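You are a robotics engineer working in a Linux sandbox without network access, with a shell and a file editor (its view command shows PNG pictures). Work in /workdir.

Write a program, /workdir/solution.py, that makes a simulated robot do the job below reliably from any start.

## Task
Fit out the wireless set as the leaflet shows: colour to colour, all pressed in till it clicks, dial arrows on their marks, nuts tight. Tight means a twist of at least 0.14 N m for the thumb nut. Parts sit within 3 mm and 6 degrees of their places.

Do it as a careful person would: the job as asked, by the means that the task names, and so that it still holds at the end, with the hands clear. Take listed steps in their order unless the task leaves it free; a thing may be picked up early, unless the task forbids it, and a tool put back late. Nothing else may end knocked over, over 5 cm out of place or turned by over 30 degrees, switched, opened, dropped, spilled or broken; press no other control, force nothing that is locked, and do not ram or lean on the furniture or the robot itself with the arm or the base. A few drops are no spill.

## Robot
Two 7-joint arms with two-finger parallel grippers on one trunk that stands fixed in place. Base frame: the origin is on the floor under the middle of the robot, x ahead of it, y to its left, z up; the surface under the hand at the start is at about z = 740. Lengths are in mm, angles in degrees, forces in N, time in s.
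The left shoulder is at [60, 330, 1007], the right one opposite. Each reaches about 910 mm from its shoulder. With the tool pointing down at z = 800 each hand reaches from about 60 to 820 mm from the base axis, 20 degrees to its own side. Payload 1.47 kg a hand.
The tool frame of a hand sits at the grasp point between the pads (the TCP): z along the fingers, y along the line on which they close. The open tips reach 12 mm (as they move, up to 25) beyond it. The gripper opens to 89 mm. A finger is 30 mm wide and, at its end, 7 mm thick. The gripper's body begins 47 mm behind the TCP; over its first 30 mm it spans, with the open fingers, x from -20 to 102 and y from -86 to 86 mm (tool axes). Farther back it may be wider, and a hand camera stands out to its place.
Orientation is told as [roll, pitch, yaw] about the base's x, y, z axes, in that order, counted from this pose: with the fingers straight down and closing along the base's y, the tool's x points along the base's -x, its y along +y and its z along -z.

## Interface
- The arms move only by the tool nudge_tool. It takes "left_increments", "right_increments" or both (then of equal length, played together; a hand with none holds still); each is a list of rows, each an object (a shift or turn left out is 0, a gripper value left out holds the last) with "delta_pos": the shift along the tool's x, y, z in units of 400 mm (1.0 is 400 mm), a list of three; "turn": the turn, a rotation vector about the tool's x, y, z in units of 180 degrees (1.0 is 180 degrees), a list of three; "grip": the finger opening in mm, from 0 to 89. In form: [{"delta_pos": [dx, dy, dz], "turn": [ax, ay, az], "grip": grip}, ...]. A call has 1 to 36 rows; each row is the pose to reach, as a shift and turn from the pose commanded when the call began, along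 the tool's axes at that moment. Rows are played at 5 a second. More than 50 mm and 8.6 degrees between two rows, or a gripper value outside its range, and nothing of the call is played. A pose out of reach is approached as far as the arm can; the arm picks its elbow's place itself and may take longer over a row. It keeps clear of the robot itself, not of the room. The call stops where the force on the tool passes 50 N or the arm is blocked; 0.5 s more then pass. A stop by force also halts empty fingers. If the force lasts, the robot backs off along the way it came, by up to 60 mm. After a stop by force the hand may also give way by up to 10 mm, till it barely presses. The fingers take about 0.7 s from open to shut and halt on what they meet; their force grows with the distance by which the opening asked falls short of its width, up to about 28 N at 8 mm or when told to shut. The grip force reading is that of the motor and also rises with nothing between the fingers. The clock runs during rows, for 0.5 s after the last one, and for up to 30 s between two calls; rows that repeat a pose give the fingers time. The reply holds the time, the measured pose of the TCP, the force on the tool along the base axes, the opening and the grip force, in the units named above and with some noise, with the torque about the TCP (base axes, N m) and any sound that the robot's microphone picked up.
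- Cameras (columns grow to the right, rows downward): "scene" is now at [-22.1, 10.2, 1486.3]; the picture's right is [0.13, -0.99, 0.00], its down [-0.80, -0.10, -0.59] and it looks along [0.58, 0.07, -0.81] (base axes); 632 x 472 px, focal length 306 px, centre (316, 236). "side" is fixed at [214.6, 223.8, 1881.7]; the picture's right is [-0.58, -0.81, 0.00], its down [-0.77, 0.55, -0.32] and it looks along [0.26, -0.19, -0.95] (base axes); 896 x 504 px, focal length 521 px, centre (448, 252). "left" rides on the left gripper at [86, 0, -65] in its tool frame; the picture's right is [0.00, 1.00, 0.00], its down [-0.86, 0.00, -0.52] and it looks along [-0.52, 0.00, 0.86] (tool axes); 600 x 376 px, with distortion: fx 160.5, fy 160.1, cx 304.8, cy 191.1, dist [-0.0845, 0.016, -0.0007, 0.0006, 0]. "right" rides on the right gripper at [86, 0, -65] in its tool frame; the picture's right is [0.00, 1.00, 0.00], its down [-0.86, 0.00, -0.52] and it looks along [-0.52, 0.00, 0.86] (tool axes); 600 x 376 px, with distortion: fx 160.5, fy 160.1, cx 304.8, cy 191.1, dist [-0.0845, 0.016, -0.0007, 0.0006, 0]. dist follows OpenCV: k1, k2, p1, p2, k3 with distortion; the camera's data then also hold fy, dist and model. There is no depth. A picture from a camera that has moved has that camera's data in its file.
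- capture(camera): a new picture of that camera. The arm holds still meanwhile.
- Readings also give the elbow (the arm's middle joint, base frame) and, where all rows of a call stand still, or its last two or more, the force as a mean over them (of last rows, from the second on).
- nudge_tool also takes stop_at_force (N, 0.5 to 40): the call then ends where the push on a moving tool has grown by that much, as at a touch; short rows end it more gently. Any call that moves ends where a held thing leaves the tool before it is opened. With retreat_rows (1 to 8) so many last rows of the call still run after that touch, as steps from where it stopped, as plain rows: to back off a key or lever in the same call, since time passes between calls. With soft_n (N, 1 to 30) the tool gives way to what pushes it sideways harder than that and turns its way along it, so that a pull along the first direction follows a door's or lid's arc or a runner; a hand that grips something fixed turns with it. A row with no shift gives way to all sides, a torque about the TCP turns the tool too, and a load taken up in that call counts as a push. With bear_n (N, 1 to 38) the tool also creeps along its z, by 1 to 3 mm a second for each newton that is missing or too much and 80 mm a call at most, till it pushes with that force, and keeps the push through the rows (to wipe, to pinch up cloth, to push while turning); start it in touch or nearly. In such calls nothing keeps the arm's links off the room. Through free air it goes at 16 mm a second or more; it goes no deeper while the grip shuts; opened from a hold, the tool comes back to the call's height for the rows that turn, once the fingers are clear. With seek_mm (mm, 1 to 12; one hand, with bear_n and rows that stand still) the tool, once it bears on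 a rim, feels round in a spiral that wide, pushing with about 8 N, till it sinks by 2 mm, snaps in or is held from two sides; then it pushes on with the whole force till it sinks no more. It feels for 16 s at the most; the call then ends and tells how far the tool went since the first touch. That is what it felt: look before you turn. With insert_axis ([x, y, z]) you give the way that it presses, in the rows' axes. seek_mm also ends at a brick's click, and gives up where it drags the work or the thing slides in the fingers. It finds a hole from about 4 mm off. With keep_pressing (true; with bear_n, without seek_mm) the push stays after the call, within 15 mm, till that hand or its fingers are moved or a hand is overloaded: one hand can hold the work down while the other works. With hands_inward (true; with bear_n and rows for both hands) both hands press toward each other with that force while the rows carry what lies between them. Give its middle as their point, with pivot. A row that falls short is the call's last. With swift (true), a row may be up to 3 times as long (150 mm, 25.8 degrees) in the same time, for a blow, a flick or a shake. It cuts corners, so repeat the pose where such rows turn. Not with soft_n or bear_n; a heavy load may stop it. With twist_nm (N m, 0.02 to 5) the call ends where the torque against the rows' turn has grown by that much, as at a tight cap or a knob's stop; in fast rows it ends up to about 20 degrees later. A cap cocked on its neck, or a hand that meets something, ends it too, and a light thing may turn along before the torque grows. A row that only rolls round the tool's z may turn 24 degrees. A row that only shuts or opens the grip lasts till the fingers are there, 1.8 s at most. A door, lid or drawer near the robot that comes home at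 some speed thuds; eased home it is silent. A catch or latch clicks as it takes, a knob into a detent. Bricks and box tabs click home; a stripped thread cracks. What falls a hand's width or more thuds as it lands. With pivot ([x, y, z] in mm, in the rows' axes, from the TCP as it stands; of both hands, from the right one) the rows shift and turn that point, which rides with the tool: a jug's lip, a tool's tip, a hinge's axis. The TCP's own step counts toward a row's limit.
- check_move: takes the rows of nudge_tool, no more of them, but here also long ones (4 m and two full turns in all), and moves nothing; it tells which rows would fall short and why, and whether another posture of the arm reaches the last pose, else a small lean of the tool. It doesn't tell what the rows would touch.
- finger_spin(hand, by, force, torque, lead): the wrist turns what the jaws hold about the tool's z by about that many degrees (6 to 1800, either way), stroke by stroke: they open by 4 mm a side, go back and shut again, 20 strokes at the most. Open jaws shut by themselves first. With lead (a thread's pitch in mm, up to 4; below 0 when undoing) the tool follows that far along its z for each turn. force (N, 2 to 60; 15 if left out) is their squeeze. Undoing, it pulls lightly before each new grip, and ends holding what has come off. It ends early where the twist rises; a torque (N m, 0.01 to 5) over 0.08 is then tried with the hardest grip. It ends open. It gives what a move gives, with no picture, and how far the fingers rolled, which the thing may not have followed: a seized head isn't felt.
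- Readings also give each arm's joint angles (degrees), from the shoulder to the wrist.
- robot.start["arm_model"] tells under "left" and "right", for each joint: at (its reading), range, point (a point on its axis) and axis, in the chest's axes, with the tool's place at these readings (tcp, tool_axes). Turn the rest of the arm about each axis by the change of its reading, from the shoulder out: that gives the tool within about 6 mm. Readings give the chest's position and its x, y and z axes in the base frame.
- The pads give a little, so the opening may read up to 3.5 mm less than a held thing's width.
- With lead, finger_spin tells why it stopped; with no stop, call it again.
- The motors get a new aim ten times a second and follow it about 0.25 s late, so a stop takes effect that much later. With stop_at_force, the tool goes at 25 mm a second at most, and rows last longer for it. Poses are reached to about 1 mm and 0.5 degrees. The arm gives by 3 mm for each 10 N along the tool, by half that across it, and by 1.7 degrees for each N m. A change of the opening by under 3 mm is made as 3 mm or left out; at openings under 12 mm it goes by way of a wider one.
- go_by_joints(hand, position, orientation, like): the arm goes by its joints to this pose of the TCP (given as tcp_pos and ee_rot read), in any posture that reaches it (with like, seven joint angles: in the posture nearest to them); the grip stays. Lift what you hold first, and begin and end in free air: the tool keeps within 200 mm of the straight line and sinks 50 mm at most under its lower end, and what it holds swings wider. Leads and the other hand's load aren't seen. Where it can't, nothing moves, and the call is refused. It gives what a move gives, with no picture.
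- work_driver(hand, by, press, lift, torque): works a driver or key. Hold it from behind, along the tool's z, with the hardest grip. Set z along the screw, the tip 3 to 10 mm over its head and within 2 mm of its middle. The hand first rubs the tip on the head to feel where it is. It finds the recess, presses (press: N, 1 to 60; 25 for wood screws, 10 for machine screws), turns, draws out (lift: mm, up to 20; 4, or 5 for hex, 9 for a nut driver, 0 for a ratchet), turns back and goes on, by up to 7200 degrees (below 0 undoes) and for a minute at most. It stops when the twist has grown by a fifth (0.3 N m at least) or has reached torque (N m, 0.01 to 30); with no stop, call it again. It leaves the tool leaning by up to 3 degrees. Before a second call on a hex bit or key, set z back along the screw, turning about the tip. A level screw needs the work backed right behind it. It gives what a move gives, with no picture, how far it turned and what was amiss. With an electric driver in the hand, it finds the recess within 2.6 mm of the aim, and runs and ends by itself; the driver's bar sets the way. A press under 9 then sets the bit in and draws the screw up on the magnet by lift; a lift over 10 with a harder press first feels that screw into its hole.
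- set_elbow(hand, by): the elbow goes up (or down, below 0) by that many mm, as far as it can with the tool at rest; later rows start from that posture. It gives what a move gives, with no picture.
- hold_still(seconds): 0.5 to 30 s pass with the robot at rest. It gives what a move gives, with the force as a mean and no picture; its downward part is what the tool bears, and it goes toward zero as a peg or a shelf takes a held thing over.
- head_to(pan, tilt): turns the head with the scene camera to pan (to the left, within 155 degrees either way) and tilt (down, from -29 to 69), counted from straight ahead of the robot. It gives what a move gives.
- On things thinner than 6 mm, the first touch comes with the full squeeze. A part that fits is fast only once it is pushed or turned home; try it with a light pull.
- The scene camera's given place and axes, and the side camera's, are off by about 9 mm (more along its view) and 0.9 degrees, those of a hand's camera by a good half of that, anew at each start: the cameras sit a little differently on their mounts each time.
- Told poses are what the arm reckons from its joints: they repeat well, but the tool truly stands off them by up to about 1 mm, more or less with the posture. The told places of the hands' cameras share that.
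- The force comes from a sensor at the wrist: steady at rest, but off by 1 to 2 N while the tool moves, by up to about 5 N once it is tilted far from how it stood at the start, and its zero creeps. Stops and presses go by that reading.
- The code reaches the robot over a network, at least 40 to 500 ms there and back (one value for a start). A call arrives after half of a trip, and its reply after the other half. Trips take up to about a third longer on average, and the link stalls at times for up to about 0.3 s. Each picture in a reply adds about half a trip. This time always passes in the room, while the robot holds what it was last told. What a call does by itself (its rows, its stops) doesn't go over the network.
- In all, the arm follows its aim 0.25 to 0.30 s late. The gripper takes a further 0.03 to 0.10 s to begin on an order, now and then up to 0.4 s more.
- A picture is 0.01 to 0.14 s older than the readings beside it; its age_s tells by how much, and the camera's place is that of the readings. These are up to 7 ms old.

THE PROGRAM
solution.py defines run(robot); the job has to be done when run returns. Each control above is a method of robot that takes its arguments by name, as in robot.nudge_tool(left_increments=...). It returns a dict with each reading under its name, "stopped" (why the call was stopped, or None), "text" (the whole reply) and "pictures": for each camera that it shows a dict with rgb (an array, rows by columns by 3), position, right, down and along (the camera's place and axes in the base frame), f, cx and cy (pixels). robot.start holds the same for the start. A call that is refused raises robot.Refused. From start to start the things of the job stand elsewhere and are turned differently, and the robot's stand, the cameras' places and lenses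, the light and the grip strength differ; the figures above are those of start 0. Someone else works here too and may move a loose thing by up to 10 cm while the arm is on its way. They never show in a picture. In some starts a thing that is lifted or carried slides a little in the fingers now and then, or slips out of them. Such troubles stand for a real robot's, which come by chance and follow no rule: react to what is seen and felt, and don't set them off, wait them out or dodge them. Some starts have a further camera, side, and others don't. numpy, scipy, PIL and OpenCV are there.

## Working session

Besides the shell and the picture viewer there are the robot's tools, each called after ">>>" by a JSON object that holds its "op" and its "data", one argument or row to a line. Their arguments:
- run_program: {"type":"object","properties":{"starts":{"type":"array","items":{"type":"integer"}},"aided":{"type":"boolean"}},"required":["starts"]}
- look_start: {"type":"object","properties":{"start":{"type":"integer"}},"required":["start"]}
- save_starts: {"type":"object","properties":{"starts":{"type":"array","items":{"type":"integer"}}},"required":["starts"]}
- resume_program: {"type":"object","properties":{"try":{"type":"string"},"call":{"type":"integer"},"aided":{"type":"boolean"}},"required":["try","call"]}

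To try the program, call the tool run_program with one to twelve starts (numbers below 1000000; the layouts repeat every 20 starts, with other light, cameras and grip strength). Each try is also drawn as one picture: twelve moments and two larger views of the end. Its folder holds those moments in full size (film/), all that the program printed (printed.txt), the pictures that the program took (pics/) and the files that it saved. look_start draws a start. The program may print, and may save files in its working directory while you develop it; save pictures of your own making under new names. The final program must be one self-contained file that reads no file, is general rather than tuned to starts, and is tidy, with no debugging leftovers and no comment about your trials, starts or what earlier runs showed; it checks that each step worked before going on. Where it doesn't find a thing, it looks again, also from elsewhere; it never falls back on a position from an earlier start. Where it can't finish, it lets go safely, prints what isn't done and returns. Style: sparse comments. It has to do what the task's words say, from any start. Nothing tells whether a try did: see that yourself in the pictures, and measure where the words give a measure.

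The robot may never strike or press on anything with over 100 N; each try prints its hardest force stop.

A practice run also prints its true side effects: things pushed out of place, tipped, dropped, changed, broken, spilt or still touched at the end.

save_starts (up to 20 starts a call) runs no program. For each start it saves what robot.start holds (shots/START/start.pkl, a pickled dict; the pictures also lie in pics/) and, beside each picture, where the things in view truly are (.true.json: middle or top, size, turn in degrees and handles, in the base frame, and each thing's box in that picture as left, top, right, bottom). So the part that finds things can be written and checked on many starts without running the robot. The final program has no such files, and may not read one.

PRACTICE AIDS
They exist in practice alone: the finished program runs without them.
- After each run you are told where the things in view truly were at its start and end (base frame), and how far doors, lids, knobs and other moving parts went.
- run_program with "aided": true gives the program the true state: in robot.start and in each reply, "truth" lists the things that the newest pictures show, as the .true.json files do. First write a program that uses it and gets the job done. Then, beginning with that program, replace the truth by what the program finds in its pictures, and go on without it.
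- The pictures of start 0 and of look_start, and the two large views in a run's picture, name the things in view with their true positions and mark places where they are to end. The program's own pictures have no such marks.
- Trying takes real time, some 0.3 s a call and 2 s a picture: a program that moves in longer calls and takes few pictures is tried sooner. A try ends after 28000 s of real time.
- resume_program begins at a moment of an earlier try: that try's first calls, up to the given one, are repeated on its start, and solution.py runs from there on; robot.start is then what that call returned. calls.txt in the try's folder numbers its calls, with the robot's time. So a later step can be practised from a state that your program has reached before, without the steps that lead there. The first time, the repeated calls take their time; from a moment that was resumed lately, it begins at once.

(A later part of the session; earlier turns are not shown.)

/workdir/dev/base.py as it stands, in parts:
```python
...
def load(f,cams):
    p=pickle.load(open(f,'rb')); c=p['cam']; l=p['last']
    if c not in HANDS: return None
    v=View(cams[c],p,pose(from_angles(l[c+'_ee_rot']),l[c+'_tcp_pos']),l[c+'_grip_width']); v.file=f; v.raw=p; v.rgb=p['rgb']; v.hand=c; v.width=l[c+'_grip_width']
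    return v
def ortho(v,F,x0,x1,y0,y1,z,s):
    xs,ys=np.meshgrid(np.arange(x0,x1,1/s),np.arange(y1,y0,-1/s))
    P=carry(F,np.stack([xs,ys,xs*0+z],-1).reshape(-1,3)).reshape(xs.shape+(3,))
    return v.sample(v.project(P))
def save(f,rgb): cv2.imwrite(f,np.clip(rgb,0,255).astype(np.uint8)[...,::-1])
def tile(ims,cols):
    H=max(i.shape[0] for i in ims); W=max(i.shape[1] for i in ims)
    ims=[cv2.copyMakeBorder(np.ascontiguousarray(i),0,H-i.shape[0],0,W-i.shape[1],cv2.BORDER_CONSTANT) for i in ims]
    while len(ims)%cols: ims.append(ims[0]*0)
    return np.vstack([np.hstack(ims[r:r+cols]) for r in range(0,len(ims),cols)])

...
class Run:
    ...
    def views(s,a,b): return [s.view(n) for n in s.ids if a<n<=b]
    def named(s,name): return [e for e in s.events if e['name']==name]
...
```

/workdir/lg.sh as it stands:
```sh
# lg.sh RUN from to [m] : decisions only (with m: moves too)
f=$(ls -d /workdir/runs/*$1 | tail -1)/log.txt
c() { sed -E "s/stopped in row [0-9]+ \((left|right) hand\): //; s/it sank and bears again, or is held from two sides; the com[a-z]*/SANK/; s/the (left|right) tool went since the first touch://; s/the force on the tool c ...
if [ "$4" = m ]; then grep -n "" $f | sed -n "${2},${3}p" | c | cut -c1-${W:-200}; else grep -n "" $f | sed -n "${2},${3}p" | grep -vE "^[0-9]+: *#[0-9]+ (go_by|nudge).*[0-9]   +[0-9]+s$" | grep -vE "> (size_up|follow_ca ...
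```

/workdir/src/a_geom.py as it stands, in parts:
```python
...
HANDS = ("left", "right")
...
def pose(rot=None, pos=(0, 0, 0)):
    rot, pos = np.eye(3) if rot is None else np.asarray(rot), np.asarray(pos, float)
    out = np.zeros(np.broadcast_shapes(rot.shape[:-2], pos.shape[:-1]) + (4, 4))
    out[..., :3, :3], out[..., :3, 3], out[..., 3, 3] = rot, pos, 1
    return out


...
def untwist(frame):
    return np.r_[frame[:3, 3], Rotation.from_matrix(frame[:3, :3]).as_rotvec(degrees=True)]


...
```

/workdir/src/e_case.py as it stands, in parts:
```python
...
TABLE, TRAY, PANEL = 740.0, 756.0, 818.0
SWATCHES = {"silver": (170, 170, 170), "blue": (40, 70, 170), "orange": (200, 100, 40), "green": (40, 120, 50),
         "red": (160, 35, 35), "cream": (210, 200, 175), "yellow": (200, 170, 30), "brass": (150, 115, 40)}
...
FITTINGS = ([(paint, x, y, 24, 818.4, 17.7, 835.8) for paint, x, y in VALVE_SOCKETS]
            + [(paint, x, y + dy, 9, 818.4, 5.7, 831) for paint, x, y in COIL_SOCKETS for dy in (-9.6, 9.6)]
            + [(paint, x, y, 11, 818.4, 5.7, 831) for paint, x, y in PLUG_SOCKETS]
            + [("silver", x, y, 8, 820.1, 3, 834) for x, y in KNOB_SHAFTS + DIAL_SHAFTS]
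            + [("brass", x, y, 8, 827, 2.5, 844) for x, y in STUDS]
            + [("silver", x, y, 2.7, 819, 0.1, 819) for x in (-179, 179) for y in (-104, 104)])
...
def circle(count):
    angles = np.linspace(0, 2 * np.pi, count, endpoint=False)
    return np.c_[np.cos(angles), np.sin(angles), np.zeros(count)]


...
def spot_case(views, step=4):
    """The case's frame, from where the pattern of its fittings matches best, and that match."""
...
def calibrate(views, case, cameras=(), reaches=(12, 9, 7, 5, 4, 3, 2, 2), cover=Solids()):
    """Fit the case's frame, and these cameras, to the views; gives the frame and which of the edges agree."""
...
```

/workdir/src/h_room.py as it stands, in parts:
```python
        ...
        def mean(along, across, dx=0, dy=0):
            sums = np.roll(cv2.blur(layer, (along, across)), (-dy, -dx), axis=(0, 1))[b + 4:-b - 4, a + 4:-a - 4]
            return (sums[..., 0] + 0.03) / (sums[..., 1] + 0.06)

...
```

```bash
cd /workdir && cat src/e_case.py src/h_room.py dev/base.py dev/sm.py
```

```text
# ---------------------------------------------------------------- the set

TABLE, TRAY, PANEL = 740.0, 756.0, 818.0
SWATCHES = {"silver": (170, 170, 170), "blue": (40, 70, 170), "orange": (200, 100, 40), "green": (40, 120, 50),
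         "red": (160, 35, 35), "cream": (210, 200, 175), "yellow": (200, 170, 30), "brass": (150, 115, 40)}
VALVE_SOCKETS = [("silver", -135, 78), ("blue", -45, 78), ("silver", 45, 78), ("orange", 135, 78)]
COIL_SOCKETS = [("green", -155, 5), ("red", -95, 5), ("cream", -35, 5)]
PLUG_SOCKETS = [("red", -165, -75), ("yellow", -130, -75), ("blue", -95, -75)]
KNOB_SHAFTS, DIAL_SHAFTS = [(-45, -75), (163, -75)], [(25, -75), (100, -75)]
STUDS, CLIPS = [(90, 5), (160, 5)], (22, 5)

# paint, x, y, radius and level of the disc on the panel, radius and top of the post on it
FITTINGS = ([(paint, x, y, 24, 818.4, 17.7, 835.8) for paint, x, y in VALVE_SOCKETS]
            + [(paint, x, y + dy, 9, 818.4, 5.7, 831) for paint, x, y in COIL_SOCKETS for dy in (-9.6, 9.6)]
            + [(paint, x, y, 11, 818.4, 5.7, 831) for paint, x, y in PLUG_SOCKETS]
            + [("silver", x, y, 8, 820.1, 3, 834) for x, y in KNOB_SHAFTS + DIAL_SHAFTS]
            + [("brass", x, y, 8, 827, 2.5, 844) for x, y in STUDS]
            + [("silver", x, y, 2.7, 819, 0.1, 819) for x in (-179, 179) for y in (-104, 104)])
POSTS = union(post(r, PANEL, top, x, y) for _, x, y, _, _, r, top in FITTINGS[:-4])
CLIP_SOLIDS = union(box((CLIPS[0] + 18.5 * side, CLIPS[0] + 31 * side), (CLIPS[1] - 9, CLIPS[1] + 9), (PANEL, 839)) for side in (-1, 1))
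CASE = box((-195, 195), (-120, 120), (TABLE, PANEL))


def circle(count):
    angles = np.linspace(0, 2 * np.pi, count, endpoint=False)
    return np.c_[np.cos(angles), np.sin(angles), np.zeros(count)]


def level_grid(frame, half_x, half_y, z, step):
    xs, ys = np.meshgrid(np.arange(-half_x, half_x + 1e-3, step), np.arange(-half_y, half_y + 1e-3, step))
    return carry(frame, np.dstack([xs, ys, np.full(xs.shape, z)]))


def detail(image, fine, coarse):
    return cv2.GaussianBlur(image, (0, 0), fine) - cv2.GaussianBlur(image, (0, 0), coarse)


def spot_case(views, step=4):
    """The case's frame, from where the pattern of its fittings matches best, and that match."""
    pattern = np.full((241, 391, 3), 50, np.float32)
    for paint, x, y, radius, _, inner, _ in FITTINGS:
        cv2.circle(pattern, (round(x + 195), round(y + 120)), round(radius), SWATCHES[paint], -1)
        cv2.circle(pattern, (round(x + 195), round(y + 120)), round(inner * 0.7), (60, 50, 30), -1)
    pattern = detail(pattern, step, 4 * step)[4:-4:step, 3:-3:step]
    best = (-1, None)
    for yaw in range(0, 360, 3):
        grid = level_grid(pose(spin(Z, yaw), [550, 100, 0]), 560, 560, PANEL + 6, step)
        match = 0
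        for view in views:
            plan = detail(view.sample(view.project(grid)), 0.8, 4)
            match = match + cv2.dilate(np.maximum(cv2.matchTemplate(plan, pattern, cv2.TM_CCOEFF_NORMED), 0), np.ones((2, 2))) ** 2
        row, col = np.unravel_index(match.argmax(), match.shape)
        centre = grid[row + pattern.shape[0] // 2, col + pattern.shape[1] // 2]
        if match.max() > best[0]:
            best = (match.max(), pose(spin(Z, yaw), centre * (1, 1, 0)))
    return best[1], np.sqrt(best[0] / len(views))


def edge_normals(view, points, tangents, outward):
    """Pixels of outline points, and the outline's normals in the picture."""
    pixels = view.project(points)
    along = unit(view.project(points + 0.1 * tangents) - pixels)
    normals = along[..., ::-1] * (1, -1)
    return pixels, normals * np.sign(dot(normals, view.project(points + 0.1 * outward) - pixels))[..., None]


def strongest(strength, offsets):
    """The offset of each row's peak, to a fraction of a step, and its height (0 at a row's end)."""
    strength = ndimage.gaussian_filter1d(strength, 1.0, axis=1)
    peak, rows = strength.argmax(axis=1), np.arange(len(strength))
    k = np.clip(peak, 1, len(offsets) - 2)
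    a, b, c = strength[rows, k - 1], strength[rows, k], strength[rows, k + 1]
    fraction = np.clip(0.5 * (a - c) / np.minimum(a - 2 * b + c, -1e-6), -1, 1)
    return offsets[k] + fraction * (offsets[1] - offsets[0]), np.where(k == peak, b, 0)


def panel_edges(view, case, reach, cover=Solids()):
    """Rim points of the fittings (case frame) with the edges that the picture shows near them."""
    ring = circle(24)
    rims = [(x, y, z, r) for _, x, y, r, z, _, _ in FITTINGS]
    if reach < 4:
        rims += [(x, y, top, r) for _, x, y, _, _, r, top in FITTINGS if r > 5]
    rims = np.array(rims)
    points = (rims[:, None, :3] + rims[:, None, 3:] * ring).reshape(-1, 3)
    outward = np.tile(ring, (len(rims), 1))
    eye = carry(inverse(case), [view.eye])[0]
    far_side = dot(outward, unit(eye - points)) < 0.1
    world, out = carry(case, points), outward @ case[:3, :3].T
    good = (far_side | (points[:, 2] < 825)) & (np.linalg.norm(points - eye, axis=1) < 300)
    good &= ~(POSTS + cover).hide(points + 0.3 * Z - 1.2 * outward * (points[:, 2:] < 825), eye) & view.shows(world)
    pixels, normals = edge_normals(view, world[good], np.cross(Z, out[good]), out[good])
    offsets = np.arange(-reach - 1, reach + 1.01, 0.5)
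    profile = view.sample(pixels[:, None] + normals[:, None] * offsets[:, None])
    drop = profile[:, :-4] - profile[:, 4:]
    shift, height = strongest(np.linalg.norm(drop, axis=2) * (drop.max(axis=2) > -drop.min(axis=2)), offsets[2:-2])
    found = height > 25
    return points[good][found], (pixels + normals * shift[:, None])[found], normals[found]


def calibrate(views, case, cameras=(), reaches=(12, 9, 7, 5, 4, 3, 2, 2), cover=Solids()):
    """Fit the case's frame, and these cameras, to the views; gives the frame and which of the edges agree."""
    def apply(x):
        for camera, six in zip(cameras, x[4:].reshape(-1, 6)):
            camera.mount = twist(six)
        return case @ twist([x[0], x[1], 0, 0, 0, x[2]])

    def misfit(x):
        frame = apply(x)
        errors = [dot(view.project(carry(frame, points)) - pixels, normals) + x[3] for view, (points, pixels, normals) in zip(views, edges)]
        return np.concatenate(errors + [x / spread])

    spread = np.r_[np.multiply((1, 1, 0.1), reaches[0] ** 2 / 7), 0.3, np.tile([6, 6, 10, 0.7, 0.7, 0.7], len(cameras))]
    x = np.zeros(len(spread))
    for reach in reaches:
        edges = [panel_edges(view, apply(x), reach, cover) for view in views]
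        fit = least_squares(misfit, x, loss="cauchy", f_scale=max(0.3, reach / 6), max_nfev=8, x_scale=spread)
        x = fit.x
    return apply(x), np.abs(fit.fun[:-len(x)]) < 0.6


def balance(views, case, camera):
    """Take the camera's tone of steel from the washers under the shafts."""
    washers = carry(case, np.concatenate([circle(16) * 5.7 + (x, y, 821) for x, y in KNOB_SHAFTS + DIAL_SHAFTS]))
    colours = [view.sample(view.project(washers[view.shows(washers, POSTS.moved(case)) & (np.linalg.norm(washers - view.eye, axis=1) < 240)]))
               for view in views if view.camera is camera]
    camera.steel = tone(np.median(np.concatenate(colours), axis=0))


# ---------------------------------------------------------------- the work place

LEVEL = np.diag([0.01, 0.01, 1e5, 1e5, 1e5, 0.01])
TRAY_SHAPE, RACK_SHAPE = Shape(20).block((-160, 160), (-95, 95), (-16, 0), "pine"), Shape(6)
for ring in itertools.product((36, 121), (-42.5, 42.5)):
    RACK_SHAPE.lathe([(20.5, 0, "pine"), (20.5, 6, "pine"), (15, 6, "pine"), (15, 0, "pine")], pose(pos=[*ring, 0]))


def blend(views, points, read, cover, reach=1e4, wanted=None):
    """The mean of what read(view, pixels) gives at each point, the near views counting most, and its weight."""
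    total, weight = 0, np.zeros(points.shape[:-1] + (1,), np.float32)
    for view in views:
        distance = np.linalg.norm(points - view.eye, axis=-1)
        seen = distance < reach
        if wanted:
            seen[seen] = wanted(view.eye, points[seen])
        seen[seen] = view.shows(points[seen], cover)
        trust = (250 / np.maximum(distance[seen, None], 220)) ** 3
        values = read(view, view.project(points[seen])[:, None])
        total = total + np.zeros(points.shape[:-1] + values.shape[1:], np.float32)
        total[seen] += trust * values
        weight[seen] += trust
    return total / (weight + 0.01), weight[..., 0]


def painted(*paints):
    return lambda view, pixels: view.paint(pixels, np.array([PAINTS.index(paint) for paint in paints]))


def corners_of(solids):
    signs = np.array(list(itertools.product((-1, 1), repeat=3)))
    return carry(solids.frames, solids.halves[:, None] * signs).reshape(-1, 3)


def leaning_wall(x, right, left):
    """What bounds a card stand whose foot begins at x."""
    return box((0, 400), (right, left), (0, 268)).moved(pose(spin(Y, 9), [x, 0, TABLE]))


def find_tray(views, case, end, step=5):
    """The frame of the top of the tray beyond this end of the case: the oblong of pale pine that stands out best."""
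    def pale(view, pixels):
        return (painted("pine")(view, pixels) + ramp(view.tones(pixels)[0] + 0.4, 1.0)) / 2

    middle, (a, b), best = case @ pose(spin(Z, 90), [340 * end, 0, TRAY]), (160 // step, 95 // step), (-9, None)
    for yaw in range(-21, 22, 3):
        frame = middle @ pose(spin(Z, yaw))
        layer, weight = blend(views, level_grid(frame, 300, 220, 0, step), pale, CASE.moved(case))
        layer = np.dstack([layer[..., 0], np.ones(weight.shape, np.float32)]) * (weight[..., None] > 0.01)

        def mean(along, across, dx=0, dy=0):
            sums = np.roll(cv2.blur(layer, (along, across)), (-dy, -dx), axis=(0, 1))[b + 4:-b - 4, a + 4:-a - 4]
            return (sums[..., 0] + 0.03) / (sums[..., 1] + 0.06)

        sides = [mean(3, 2 * b, dx=s * (a - 1)) - mean(3, 2 * b, dx=s * (a + 2)) for s in (-1, 1)]
        sides += [mean(2 * a, 3, dy=s * (b - 1)) - mean(2 * a, 3, dy=s * (b + 2)) for s in (-1, 1)]
        score = np.mean(sides, axis=0) + np.min(sides, axis=0) / 2 + mean(2 * a, 2 * b) / 2
        row, col = np.unravel_index(score.argmax(), score.shape)
        if score.max() > best[0]:
            best = score.max(), frame @ pose(pos=[(col + a + 4) * step - 300, (row + b + 4) * step - 220, 0])
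    return best[1]


class Room:
    """The table with the case and the trays on it, and the bounds within which the hands keep."""

    def __init__(self, case, trays=()):
        self.case, self.trays, self.extras, self.holders = case, trays, Solids(), Solids()
        low, high = self.spread()
        self.near, self.right, self.left, self.far = low[0] - 150, low[1] - 400, high[1] + 400, high[0]
        self.back = leaning_wall(self.far - 5, -2000, 2000)

    def blocks(self):
        return CASE.moved(self.case) + union(TRAY_SHAPE.solids.moved(tray) for tray in self.trays)

    def spread(self):
        return np.sort(corners_of(self.blocks()), axis=0)[[0, -1]]

    def ground(self):
        table = box((self.near - 6, self.far + 400), (self.right - 6, self.left + 6), (TABLE - 60, TABLE))
        return table + self.blocks() + self.extras

    def fittings(self):
        return (POSTS + CLIP_SOLIDS).moved(self.case) + self.holders

    def walls(self):
        beside = [box((0, 1500), (edge + way * gap, edge + way * 900), (0, top))
                  for edge, way in ((self.right, -1), (self.left, 1)) for gap, top in ((50, 800), (260, 1100))]
        return self.back + union(beside)

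    def level(self, points):
        """The height of the table, tray or panel at these places."""
        blocks = self.blocks()
        over = blocks.distances(points * (1, 1, 0) + (TABLE + 8) * Z) < 0
        return np.max(np.where(over, blocks.frames[:, 2, 3] + blocks.halves[:, 2], TABLE), axis=-1)

    def inside(self, points, by=0.0):
        return (points[..., 0] > self.near + by) & (points[..., 1] > self.right + by) & (points[..., 1] < self.left - by)

    def measure(self, views, step=3):
        """Refine the trays, and find the valve rack and the table's edges."""
        self.trays = refine(TRAY_SHAPE, self.trays, views, (10, 6, 4, 3, 2), CASE.moved(self.case), LEVEL)
        racks = np.concatenate([self.trays, self.trays @ pose(spin(Z, 180))])
        self.extras = RACK_SHAPE.solids.moved(racks[edge_score(RACK_SHAPE, racks, views).argmax()])
        low, high = self.spread()
        grid = level_grid(pose(pos=(low + high) / 2 * (1, 1, 0)), 450, 900, TABLE, step)
        wood, weight = blend(views, grid, painted("wood"), self.blocks().grown(2))
        wood, xs, ys = np.where(weight > 0.01, wood[..., 0], 0.5), grid[0, :, 0], grid[:, 0, 1]

        def edge(places, share, start, way):
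            beyond = places[(way * (places - start) > 10) & (share < 0.3)]
            return way * np.min(way * beyond, initial=way * start + 250)

        self.near, self.far = edge(xs, wood[(ys > low[1]) & (ys < high[1])].mean(axis=0), low[0], -1), high[0]
        share = wood[:, (xs > low[0]) & (xs < high[0])].mean(axis=1)
        self.right, self.left = edge(ys, share, low[1], -1), edge(ys, share, high[1], 1)

    def measure_back(self, views, cover, step=3):
        """Wall off what is not bare wood behind the work."""
        grid = level_grid(pose(pos=[self.far + 30, (self.left + self.right) / 2, 0]), 120, (self.left - self.right) / 2 - 15, TABLE, step)
        red, weight = blend(views, grid, lambda view, pixels: view.tones(pixels)[1], self.blocks().grown(2) + cover.grown(4))
        red, xs, ys, seen = red[..., 0], grid[0, :, 0], grid[:, 0, 1], weight > 0.02
        other = seen & (red < 0.45 * np.median(red[seen & (xs < self.far - 20)])) & (xs > self.far - 6)
        other = ndimage.binary_opening(other, np.ones((3, 2)))
        starts = ndimage.grey_closing(np.where(other, xs, xs[-1]).min(axis=1), 21, mode="nearest")
        starts = ndimage.grey_opening(starts, 11, mode="nearest") // 6 * 6
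        cuts = np.r_[0, np.nonzero(np.diff(starts))[0] + 1, len(ys) - 1]
        self.back = union(leaning_wall(starts[a], ys[a] - 5, ys[b] + 5) for a, b in zip(cuts, cuts[1:]))


import pickle,glob,time,sys,json,os
for _f in sorted(glob.glob('/workdir/src/*.py')):
    exec(compile(open(_f).read(),_f,'exec'))
np.set_printoptions(precision=2,suppress=True,linewidth=170)
def new_mounts(): return {c:Camera() for c in ('left','right')}
def load(f,cams):
    p=pickle.load(open(f,'rb')); c=p['cam']; l=p['last']
    if c not in HANDS: return None
    v=View(cams[c],p,pose(from_angles(l[c+'_ee_rot']),l[c+'_tcp_pos']),l[c+'_grip_width']); v.file=f; v.raw=p; v.rgb=p['rgb']; v.hand=c; v.width=l[c+'_grip_width']
    return v
def ortho(v,F,x0,x1,y0,y1,z,s):
    xs,ys=np.meshgrid(np.arange(x0,x1,1/s),np.arange(y1,y0,-1/s))
    P=carry(F,np.stack([xs,ys,xs*0+z],-1).reshape(-1,3)).reshape(xs.shape+(3,))
    return v.sample(v.project(P))
def save(f,rgb): cv2.imwrite(f,np.clip(rgb,0,255).astype(np.uint8)[...,::-1])
def tile(ims,cols):
    H=max(i.shape[0] for i in ims); W=max(i.shape[1] for i in ims)
    ims=[cv2.copyMakeBorder(np.ascontiguousarray(i),0,H-i.shape[0],0,W-i.shape[1],cv2.BORDER_CONSTANT) for i in ims]
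    while len(ims)%cols: ims.append(ims[0]*0)
    return np.vstack([np.hstack(ims[r:r+cols]) for r in range(0,len(ims),cols)])

def dataset(n,kinds=('low',)):
    M,F=pickle.load(open(f'/workdir/ds/cal{n}.pkl','rb'))
    V=[load(f,M) for f in sorted(glob.glob(f'/workdir/ds/{n}/shot_*.pkl')) if any(k in f for k in kinds)]
    V=[v for v in V if v]
    T=pickle.load(open(f'/workdir/ds/truth{n}.pkl','rb'))
    return V,F,T

def draw(v,shape,frame,R=None,size=160,g=.7,label=''):
    c=frame[:3,3]; R=R or np.abs(shape.skin[:,:3]).max()*1.35+4; s=size/2/R
    d=unit(c-v.eye); r=unit(np.cross(d,Z)); u=np.cross(r,d)
    xs,ys=np.meshgrid((np.arange(size)-size/2)/s,(size/2-np.arange(size))/s)
    im=cv2.remap(v.rgb,v.project(c+xs[...,None]*r+ys[...,None]*u).astype(np.float32),None,cv2.INTER_CUBIC); im=(255*(im/255.)**g).astype(np.uint8)
    P=sightlines(shape,frame[None],v,Solids())[1]-v.eye; P=P/(P@d)[:,None]*np.linalg.norm(c-v.eye)
    for x,y in zip(P@r,P@u): cv2.circle(im,(int((size/2+x*s)*16),int((size/2-y*s)*16)),10,(0,255,0),-1,cv2.LINE_AA,4)
    if label: cv2.putText(im,label,(2,11),0,.38,(255,0,255),1)
    return im
def kind_of(name):
    for k in SHAPES:
        if k in name: return k
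def nearest_views(V,c,cover,n=6):
    W=[v for v in V if v.shows(c[None]+8*Z,cover)[0]]
    return sorted(W,key=lambda v:np.linalg.norm(v.eye-c))[:n]

class Run:
    def __init__(s,name):
        s.dir=sorted(glob.glob(f'/workdir/runs/*{name}'))[-1]; d=s.d=pickle.load(open(s.dir+'/events.pkl','rb')); s.events=d['events']
        s.cams={h:Camera(*d['cams'][h]) for h in HANDS}; r=d['room']; s.room=Room(r['case'],r['trays']); s.start=d['start']
        s.room.__dict__.update({k:(Solids(*v) if k in('extras','back','holders') else v) for k,v in r.items()})
        s.ids=sorted(d['views']); s.files=sorted((f[:-4] for f in glob.glob(s.dir+'/pics/*.png') if '/000_' not in f),key=lambda f:int(f.split('/')[-1].split('_')[0]))
    def view(s,n):
        h,tool,w=s.d['views'][n]; f=s.files[s.ids.index(n)]; assert f.endswith(h); p=json.load(open(f+'.json')); p['rgb']=cv2.imread(f+'.png')[...,::-1].copy()
        v=View(s.cams[h],p,tool,w); v.n=n; v.rgb=v.image; v.hand=h; v.width=w; return v
    def views(s,a,b): return [s.view(n) for n in s.ids if a<n<=b]
    def named(s,name): return [e for e in s.events if e['name']==name]
    def parts(s,e): return [Part(KINDS[k],f,sc,True if st else None) for _,k,f,sc,st in e['parts']]
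def zoom(v,c,R,size=330,g=.7,label=''):
    s=size/2/R; d=unit(c-v.eye); r=unit(np.cross(d,Z)); u=np.cross(r,d)
    xs,ys=np.meshgrid((np.arange(size)-size/2)/s,(size/2-np.arange(size))/s)
    im=cv2.remap(v.rgb,v.project(c+xs[...,None]*r+ys[...,None]*u).astype(np.float32),None,cv2.INTER_CUBIC); im=(255*(im/255.)**g).astype(np.uint8)
    if label: cv2.putText(im,label,(2,11),0,.38,(255,0,255),1)
    return im
# per-run summary of troubles: python dev/sm.py 010 [start]
import sys,glob,re,collections
for d in sorted(glob.glob(f'/workdir/runs/{sys.argv[1]}_*{sys.argv[2] if len(sys.argv)>2 else ""}')):
    L=open(d+'/log.txt').read().split('\n'); out=[]; cur=None; C=collections.Counter()
    for i,l in enumerate(L,1):
        s=l.strip()
        if l.startswith('> advance'):
            name=l.split('seat ')[-1]; name=name.replace(' valve','V').replace(' plug','P').replace(' coil','C')
            if not out or out[-1][0]!=name or done: out.append([name,[]])
            done=False; rest=False
        m=re.match(r'! (advance|set_arrow) TROUBLE (.*)',l)
        if m:
            t=m.group(2)
            for a,b in (('not where','lost'),('not caught','miss'),('has moved','moved'),("can't be taken",'cant'),('did not go in','notin'),('not fast','loose'),('slipped','slip'),('left the tool','slip'),('no room','noroom'),('no clear','noway'),('out of reach','reach'),('stopped','STOP'),('get there','stray'),("can't meet",'nomeet')):
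                if a in t: t=b; break
            out[-1][1].append(f'{t}@{i}')
        if s.startswith('> lay_down') and l.startswith(' >') and not any(x.startswith('> recover') for x in L[max(0,i-3):i]): out[-1][1].append('rest'); rest=True
        if s.startswith('> press_home'): out[-1][1].append('press')
        if s.startswith('> hand_over'): out[-1][1].append('h')
        if "'seek_mm': 4" in s or "'seek_mm': 5" in s: out[-1][1].append(f'again@{i}')
        if l.startswith('> review'): (out[-1][1] if out else []).append('rv')
        if l.startswith('< advance') and not rest: done=True
        for k in ('REFUSED','STRAYED','~ no clear way','~ out of reach'):
            if s.startswith(k): C[k]+=1
    print(d[-3:],'; '.join(f"{n}:{','.join(t)}" for n,t in out if [x for x in t if x!='h']),dict(C),L[-2][:60])
```

```bash
cd /workdir && ls runs/ | tail -12; W=220 bash lg.sh 303 1 60 m
```

```text
009_start215
009_start216
010_start301
010_start303
010_start308
010_start309
010_start311
010_start313
010_start314
010_start316
010_start317
010_start318
1:BEGIN 4 14:04:31 /workdir/runs/010_start303
2:> survey
3: #1 go_by l t=2 [399.6 400.1 1094.2] [0 0 0] g 88.7
4: #3 go_by r t=4 [400 -260 1094.7] [-0 0 -0] g 88.7
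5: #5 go_by l t=8 [502 410.2 1068.5] [0 20 -180] g 88.7
6: #7 go_by r t=12 [501.5 -270.2 1069 ] [0 20 -180] g 88.7
7: #9 go_by r t=19 [330 -440.3 1130 ] [-0 0 120] g 88.7
8: #10 go_by l t=22 [614.8 232.6 920.2] [-0 1 -100] g 88.7
9: #12 go_by l t=24 [587.6 199.8 921.5] [0 26 -140] F [0 -0.3 0 ] g 88.7
10: #14 go_by l t=26 [622.2 220.2 921.2] [0 -9 180] g 88.7
11: #16 go_by l t=29 [591.5 244.5 921.1] [-0 26 130] g 88.7
12: #18 go_by l t=30 [612 235 920.3] [0 16 90] g 88.7
13: #20 go_by l t=33 [329.6 440.4 1130.2] [0 0 90] g 88.7
14: #21 go_by r t=36 [614.2 46.3 920.2] [0 1 100] g 88.7
15: #23 go_by r t=38 [588.7 78.8 921.6] [0 26 140] g 88.7
16: ~ out of reach
17: #25 go_by r t=41 [430.1 0.1 1079.5] [0 -0 -180] g 88.7
18: #26 go_by r t=43 [591.8 36.4 920.8] [-0 26 -130] F [-1.6 0.1 0.5] g 88.7
19: #28 go_by r t=45 [612.3 46.8 919.1] [-0 16 -90] g 88.7
20: > sweep
21:  #30 go_by r t=49 [329.7 -440.7 1130.1] [0 0 -90] g 88.7
22:  #31 go_by l t=52 [666.6 248.7 891.6] [0 15 180] g 88.7
23:  #33 go_by l t=54 [619.8 211.6 942.4] [0 15 180] g 88.7
24:  #34 go_by l t=55 [566.4 248.7 892.1] [0 15 180] g 88.7
25:  #36 go_by l t=57 [471.5 188.7 941.6] [0 15 180] g 88.7
26:  #37 go_by l t=58 [467 248.7 891.4] [0 15 180] g 88.7
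27:  #39 go_by l t=59 [403.2 201 941.7] [0 15 180] F [0.7 0.2 0 ] g 88.7
28:  #40 go_by l t=60 [366.8 249 891.1] [0 15 180] g 88.7
29:  #42 go_by l t=62 [410.6 312.3 941.8] [0 15 180] g 88.7
30:  #43 go_by l t=64 [366.6 445.3 891.5] [-0 15 -180] g 88.7
31:  #45 go_by l t=66 [465.7 445.3 891.7] [-0 15 -180] g 88.7
32:  #47 go_by l t=68 [566.2 445.2 941.2] [0 15 -180] g 88.7
33:  #48 go_by l t=70 [566.8 445.1 891.9] [-0 15 -180] g 88.7
34:  #50 go_by l t=72 [638.6 392.1 941.8] [-0 15 -180] g 88.7
35:  #51 go_by l t=73 [666.7 445.2 892 ] [0 15 -180] F [0.1 -0.1 0 ] g 88.7
36:  #53 go_by l t=74 [667.2 445.1 942.2] [-0 15 -180] g 88.7
37:  #54 go_by l t=76 [667.5 641.5 891.8] [0 15 180] g 88.7
38:  #56 go_by l t=77 [647.5 585.4 942.9] [0 15 -180] g 88.7
39:  #57 go_by l t=78 [566.4 642.2 891.7] [0 15 180] g 88.7
40:  #59 go_by l t=81 [466.7 641.6 942 ] [0 15 180] g 88.7
41:  #60 go_by l t=82 [467.1 641.9 892 ] [0 15 180] g 88.7
42:  #62 go_by l t=84 [467.2 642.3 941.7] [0 15 180] g 88.7
43:  #63 go_by l t=86 [366.8 641.7 891.8] [0 15 180] g 88.7
44:  #65 go_by l t=89 [330.4 439.9 1130.1] [0 0 150] g 88.7
45:  #66 go_by r t=92 [590.6 -293.1 1072 ] [4 4 -137] g 88.7
46:  #67 go_by r t=94 [666.2 51.6 892 ] [-0 15 180] g 88.7
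47:  #69 go_by r t=97 [620.2 14.3 941.4] [-0 15 180] g 88.7
48:  #70 go_by r t=98 [567.3 52.2 891.8] [-0 15 180] g 88.7
49:  #72 go_by r t=100 [466.8 52.8 941.5] [-0 15 180] g 88.7
50:  #73 go_by r t=101 [466.7 52.5 891 ] [-0 15 180] g 88.7
51:  #75 go_by r t=102 [466.5 52.7 940 ] [-0 15 180] g 88.7
52:  #76 go_by r t=103 [366.3 52.5 891.5] [-0 15 180] g 88.7
53:  #78 go_by r t=104 [402.3 4.3 940.6] [-0 15 180] g 88.7
54:  #79 go_by r t=107 [367.2 -143.2 892.3] [0 15 -180] F [-0.1 -0.3 0 ] g 88.7
55:  #81 go_by r t=109 [423.1 -121.8 941.5] [0 15 -180] g 88.7
56:  #82 go_by r t=110 [466.6 -144.2 891.1] [0 15 -180] g 88.7
57:  #84 go_by r t=112 [466.3 -143.8 941.4] [0 15 -180] g 88.7
58:  #85 go_by r t=113 [566.8 -144.1 891.4] [0 15 -180] g 88.7
59:  #87 go_by r t=114 [608.1 -130.4 941.6] [0 15 -180] g 88.7
60:  #88 go_by r t=116 [666.6 -144 892.3] [0 15 -180] g 88.7
```

```bash
cd /workdir && cat > dev/t55.py <<'E'
exec(open('/workdir/dev/base.py').read())
for n in (301,303,308,309,311,313,314,316,317,318):
    r=Run(str(n)); 
    print(n, r.room.case[:3,3], np.degrees(np.arctan2(r.room.case[1,0],r.room.case[0,0])).round(1), [untwist(r.cams[h].mount).round(1) for h in HANDS], [r.cams[h].steel for h in HANDS])
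r=Run('303')
V=r.views(0,30)
save('/tmp/a.png',tile([v.image[::2,::2] for v in V],4))
M,F=pickle.load(open('/workdir/ds/cal3.pkl','rb')); print(F[:3,3], np.degrees(np.arctan2(F[1,0],F[0,0])))
print([ (t['name'],t.get('centre')) for t in r.named('survey')[0]['truth']][:20])
print([(p[1],None if p[2] is None else p[2][:3,3].round(),round(p[3],2)) for p in r.named('advance')[0]['parts']])
E
python dev/t55.py; cat src/d_view.py
```

```text
301 [545.4  130.57   0.  ] -89.9 [array([-0.1, -1.4, -4.3, -0.2, -0.2, -0.5]), array([ 3.3, -0.1, -2.9,  0.1, -0.1, -0.2])] [array([ 5.04,  0.05, -0.1 ], dtype=float32), array([ 5.13,  0.07, -0.13], dtype=float32)]
303 [649.28 159.57   0.  ] -87.5 [array([  5.9,  -7.3, -10.3,  -0.5,  -0.7,   0.2]), array([11.5, 20.2, 18.5,  5.5, -2.8, -0. ])] [array([3.78, 0.06, 0.  ], dtype=float32), array([4.05, 0.07, 0.  ], dtype=float32)]
308 [572.19  50.67   0.  ] -89.3 [array([ 0.8,  0.6, -6.4, -0.3, -0.1,  0.9]), array([ 3.6,  2.8, -5.9,  0.4,  0.5, -0.3])] [array([ 4.67, -0.05, -0.04], dtype=float32), array([ 4.77, -0.03, -0.03], dtype=float32)]
309 [576.57  35.41   0.  ] -91.5 [array([-5.3, -2.8, -2. , -0.3,  0.5, -0.4]), array([-3.3,  7.7,  0.4,  0. ,  0.4, -0. ])] [array([ 4.94,  0.04, -0.03], dtype=float32), array([5.14, 0.  , 0.  ], dtype=float32)]
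311 [647.   178.08   0.  ] -90.6 [array([ 6.7,  4.3, -4.3,  0.5, -0. ,  0.4]), array([ 1.4, -1.1,  7.9,  0.6, -0.9,  0.3])] [array([ 5.09, -0.01, -0.02], dtype=float32), array([ 5.2 ,  0.02, -0.04], dtype=float32)]
313 [621.34 122.27   0.  ] -84.5 [array([-0.1,  1.8, -6.2,  0. ,  0.2, -0.6]), array([ 1.6,  3.8,  9.1, -0.4,  0. , -0.9])] [array([ 5.25, -0.02, -0.02], dtype=float32), array([ 5.15,  0.01, -0.04], dtype=float32)]
314 [649.89 173.11   0.  ] -89.6 [array([-4. ,  2.7, 11.1, -0.2, -0. , -0.4]), array([ 8.6,  2.1,  4.7,  0.2, -0.5, -0.7])] [array([ 4.87,  0.02, -0.09], dtype=float32), array([ 5.06,  0.  , -0.07], dtype=float32)]
316 [593.88  79.7    0.  ] -90.1 [array([ 0.5, -0.6,  1.5, -0.3, -0.3,  0. ]), array([-2.9,  1. ,  3.6,  0. ,  0.5,  0.1])] [array([ 5.1 ,  0.01, -0.05], dtype=float32), array([ 5.09,  0.01, -0.03], dtype=float32)]
317 [647.83  85.38   0.  ] -89.7 [array([-3.1,  2.6, -5.6,  0.2, -0.5,  0. ]), array([-1. ,  5.7, -0.8,  0.3, -0.3,  0.4])] [array([ 4.84, -0.01, -0.04], dtype=float32), array([ 5.05, -0.01, -0.03], dtype=float32)]
318 [544.9  129.98   0.  ] -89.9 [array([-0.2,  1.3, -1.5, -0.3, -0.5, -0.6]), array([-1.2, -7.3, -2.9, -0.2,  0.1, -0.3])] [array([ 4.96,  0.02, -0.04], dtype=float32), array([ 5.01,  0.05, -0.05], dtype=float32)]
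[643.54 166.26   0.  ] -87.19700943477301
[('wireless case', [643.0, 165.0, 792.0]), ('copper link', [490.0, -150.0, 766.0]), ('thumb nut', [676.0, 417.0, 763.0]), ('thumb nut', [462.0, 227.0, 747.0]), ('resistor cartridge', [553.0, -205.0, 766.0]), ('small knob', [424.0, -12.0, 751.0]), ('small knob', [516.0, -281.0, 751.0]), ('tuning dial', [626.0, -164.0, 767.0]), ('tuning dial', [681.0, -275.0, 759.0]), ('red plug', [436.0, 517.0, 747.0]), ('yellow plug', [419.0, 468.0, 747.0]), ('blue plug', [434.0, 314.0, 747.0]), ('green coil', [730.0, -150.0, 792.0]), ('red coil', [730.0, -212.0, 788.0]), ('cream coil', [577.0, -300.0, 749.0]), ('silver valve', [496.0, 438.0, 775.0])]
[('link', array([ 489., -151.,  758.]), np.float64(0.45)), ('nut', None, np.float64(0.46)), ('nut', array([464., 220., 751.]), np.float64(0.44)), ('cartridge', array([398., 741., 746.]), np.float64(0.57)), ('knob', array([524., 788., 752.]), np.float64(0.47)), ('knob', array([393., 497., 751.]), np.float64(0.44)), ('dial', None, 0.0), ('dial', None, 0.0), ('red plug', array([441., 515., 749.]), np.float64(0.58)), ('yellow plug', array([423., 464., 747.]), np.float64(0.55)), ('blue plug', array([438., 312., 747.]), np.float64(0.56)), ('green coil', None, 0.0), ('red coil', array([ 734., -208.,  786.]), np.float64(0.34)), ('cream coil', array([765., 416., 863.]), np.float64(0.39)), ('silver valve', array([504., 434., 775.]), np.float64(0.31)), ('blue valve', array([580., 646., 764.]), np.float64(0.46)), ('silver valve', array([562., 513., 777.]), np.float64(0.28)), ('orange valve', None, np.float64(0.35))]
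# ---------------------------------------------------------------- cameras

# hue and its leeway (degrees), least and most saturation, least and most lightness; all against plain steel
TONES = {
    "none": (0, 999, 9, 9, 9, 9), "red": (0, 16, 0.5, 9, -9, 9), "blue": (111, 26, 0.24, 9, -9, 9), "green": (-128, 24, 0.3, 9, -9, 9),
    "yellow": (-82, 9, 0.38, 9, -1.4, 9), "brass": (-65, 13, 0.39, 9, -9, 9), "orange": (-46, 12, 0.46, 9, -1.5, 9),
    "copper": (-37, 10, 0.42, 9, -1.6, 9), "cream": (0, 999, -1, 0.15, -0.85, 9), "silver": (0, 999, -1, 0.125, -9, 9),
    "black": (0, 999, -1, 0.14, -9, -0.6), "hole": (0, 999, -1, 9, -9, -0.7), "brown": (-18, 19, 0.14, 0.6, -9, -0.75),
    "pine": (-59, 13, 0.13, 0.42, -0.55, 9), "wood": (-45, 30, 0.11, 0.45, -9, 9), "white": (0, 999, -1, 0.2, -0.7, 9)}
PAINTS, TONE_TABLE = list(TONES), np.array(list(TONES.values()), np.float32).T


def tone(rgb):
    red, green, blue = np.moveaxis(np.log(rgb + np.float32(10)), -1, 0)
    return np.array([(red + green + blue) / 3, red - green, blue - green])


def ramp(value, width):
    return np.clip(0.5 + value / width, 0, 1)


@dataclass(eq=False)
class Camera:
    """How a camera sits off its told place, and the tone in which it shows steel."""
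    mount: np.ndarray = field(default_factory=pose)
    steel: tuple = (5.0, 0.0, 0.0)


class View:
    def __init__(self, camera, picture, tool, width):
        axes = np.column_stack([picture["right"], picture["down"], picture["along"]])
        self.told = pose(Rotation.from_matrix(axes).as_matrix(), picture["position"])
        self.camera, self.tool, self.gripper = camera, tool, gripper_solids(width).grown(1.0).moved(tool)
        self.image = np.asarray(picture["rgb"], np.uint8)
        self.focus = np.array([picture["f"], picture.get("fy", picture["f"])], float)
        self.centre = np.array([picture["cx"], picture["cy"]], float) - 0.5
        self.lens = np.array(picture.get("dist", np.zeros(5)), float)

    @property
    def frame(self):
        return self.told @ self.camera.mount

    @property
    def eye(self):
        return self.frame[:3, 3]

    def project(self, points):
        frame = self.frame
        local = (points - frame[:3, 3]) @ frame[:3, :3]
        depth = np.maximum(local[..., 2], 1e-3)
        x, y = np.clip(local[..., 0] / depth, -5, 5), np.clip(local[..., 1] / depth, -5, 5)
        k1, k2, p1, p2, k3 = self.lens
        r2 = x * x + y * y
        gain = 1 + r2 * (k1 + r2 * (k2 + r2 * k3))
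        u = x * gain + 2 * p1 * x * y + p2 * (r2 + 2 * x * x)
        v = y * gain + 2 * p2 * x * y + p1 * (r2 + 2 * y * y)
        return np.stack([u, v], axis=-1) * self.focus + self.centre

    def shows(self, points, cover=Solids()):
        """Whether points lie in the picture, hidden neither by the cover nor by the camera's own gripper."""
        pixels, size = self.project(points), np.array(self.image.shape[1::-1])
        good = (unit(points - self.eye) @ self.frame[:3, 2] > 0.3) & np.all((pixels > 4) & (pixels < size - 5), axis=-1)
        good[good] = ~(cover + self.gripper).hide(points[good], self.eye)
        return good

    def sample(self, pixels):
        flat = np.asarray(pixels, np.float32).reshape(-1, 2)
        grid = np.r_[flat, np.zeros((1024 - len(flat) % 1024, 2), np.float32)].reshape(-1, 1024, 2)
        values = cv2.remap(self.image, grid, None, cv2.INTER_LINEAR, borderMode=cv2.BORDER_REPLICATE)
        return values.reshape(-1, 3)[:len(flat)].reshape(np.shape(pixels)[:-1] + (3,)).astype(np.float32)

    def tones(self, pixels):
        return [layer - np.float32(steel) for layer, steel in zip(tone(self.sample(pixels)), self.camera.steel)]

    def paint(self, pixels, paints):
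        """How well, from 0 to 1, the pixels have these paints (indices into PAINTS)."""
        light, a, b = self.tones(pixels)
        hue, saturation = np.degrees(np.arctan2(b, a)), np.hypot(a, b)
        middle, leeway, pale, vivid, dark, bright = TONE_TABLE[:, paints]
        tint = 0.22 * np.clip(-light, 0, 0.7) * ramp(0.012 - 0.8 * a - 0.6 * b, 0.03)  # wood colours cream in the shade
        vivid = vivid + tint * (paints == PAINTS.index("cream"))
        redder = 9 * np.clip(-light - 0.4, 0, 1.6) * (paints == PAINTS.index("brass"))
        middle, leeway = middle + redder, leeway + redder
        return (ramp(leeway - np.abs(hue - middle), 10) * ramp(np.minimum(saturation - pale, vivid - saturation), 0.1)
                * ramp(np.minimum(light - dark, bright - light), 0.6))
```

View /tmp/a.png

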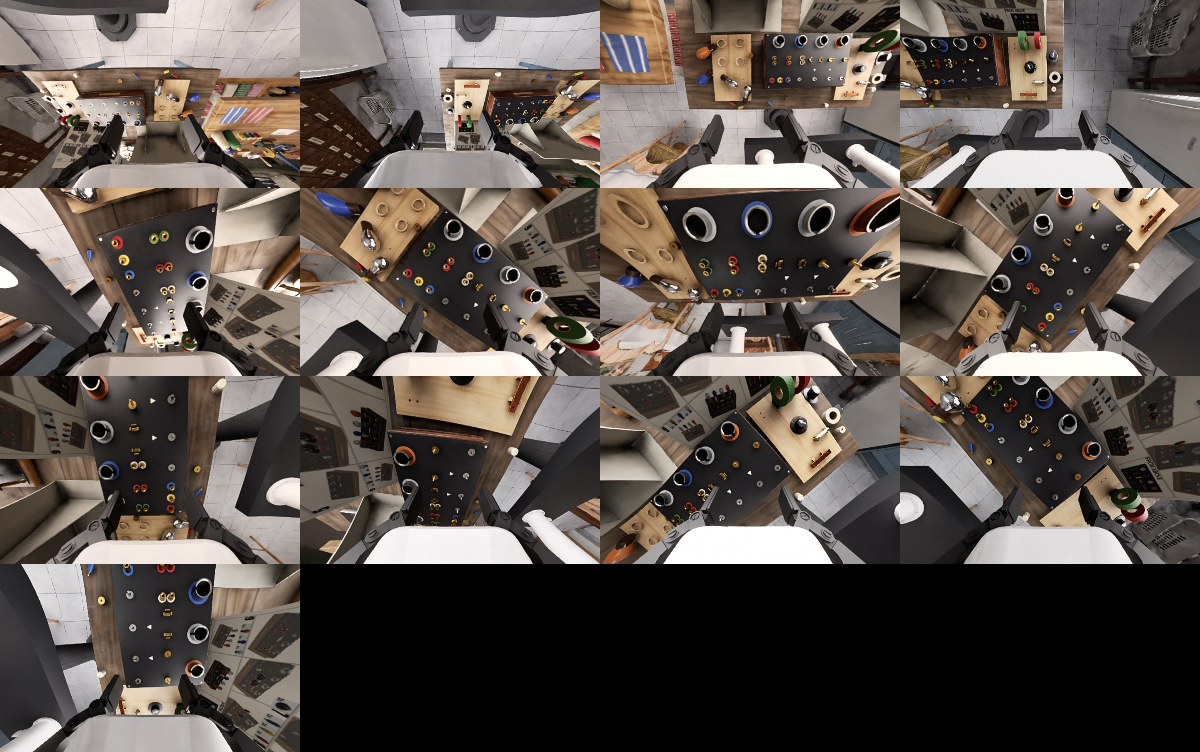

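```bash
cd /workdir && cat > dev/t56.py <<'E'
exec(open('/workdir/dev/base.py').read())
def pattern_of(step):
    pattern = np.full((241, 391, 3), 50, np.float32)
    for paint, x, y, radius, _, inner, _ in FITTINGS:
        cv2.circle(pattern, (round(x + 195), round(y + 120)), round(radius), SWATCHES[paint], -1)
        cv2.circle(pattern, (round(x + 195), round(y + 120)), round(inner * 0.7), (60, 50, 30), -1)
    return pattern
r=Run('303')
V=r.views(0,30)
for c in r.cams.values(): c.mount=pose()
case,l=spot_case(V[:4]); print(case[:3,3],np.degrees(np.arctan2(case[1,0],case[0,0])),l)
close=V[4:]
cams=[r.cams[h] for h in HANDS]
F,ag=calibrate(close,case,cams); print(F[:3,3],ag.mean(),len(ag),[untwist(c.mount) for c in cams])
for c in cams: c.mount=pose()
M,F0=pickle.load(open('/workdir/ds/cal3.pkl','rb'))
F,ag=calibrate(close,F0,cams); print(F[:3,3],ag.mean(),len(ag),[untwist(c.mount) for c in cams])
for c in cams: c.mount=pose()
ims=[]
for v in close:
    im=ortho(v,case,-230,230,-150,150,PANEL+1,0.8).astype(np.uint8).copy()
    for paint,x,y,rad,_,_,_ in FITTINGS: cv2.circle(im,(int((x+230)*.8),int((150-y)*.8)),int(rad*.8),(0,255,0),1)
    ims.append(im)
save('/tmp/a.png',tile(ims,3))
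E
python dev/t56.py
```

```text
[632.   140.35   0.  ] -87.0 0.21064565
[635.98 146.97   0.  ] 0.549266247379455 477 [array([  5.87,  -7.34, -10.28,  -0.46,  -0.72,   0.23]), array([11.51, 20.21, 18.46,  5.49, -2.83, -0.01])]
[643.81 165.28   0.  ] 0.8830106353967822 3667 [array([-1.69, -3.51, -3.37, -0.38,  0.29,  0.72]), array([  3.64,   1.04, -11.42,   0.05,  -0.1 ,   0.63])]
```

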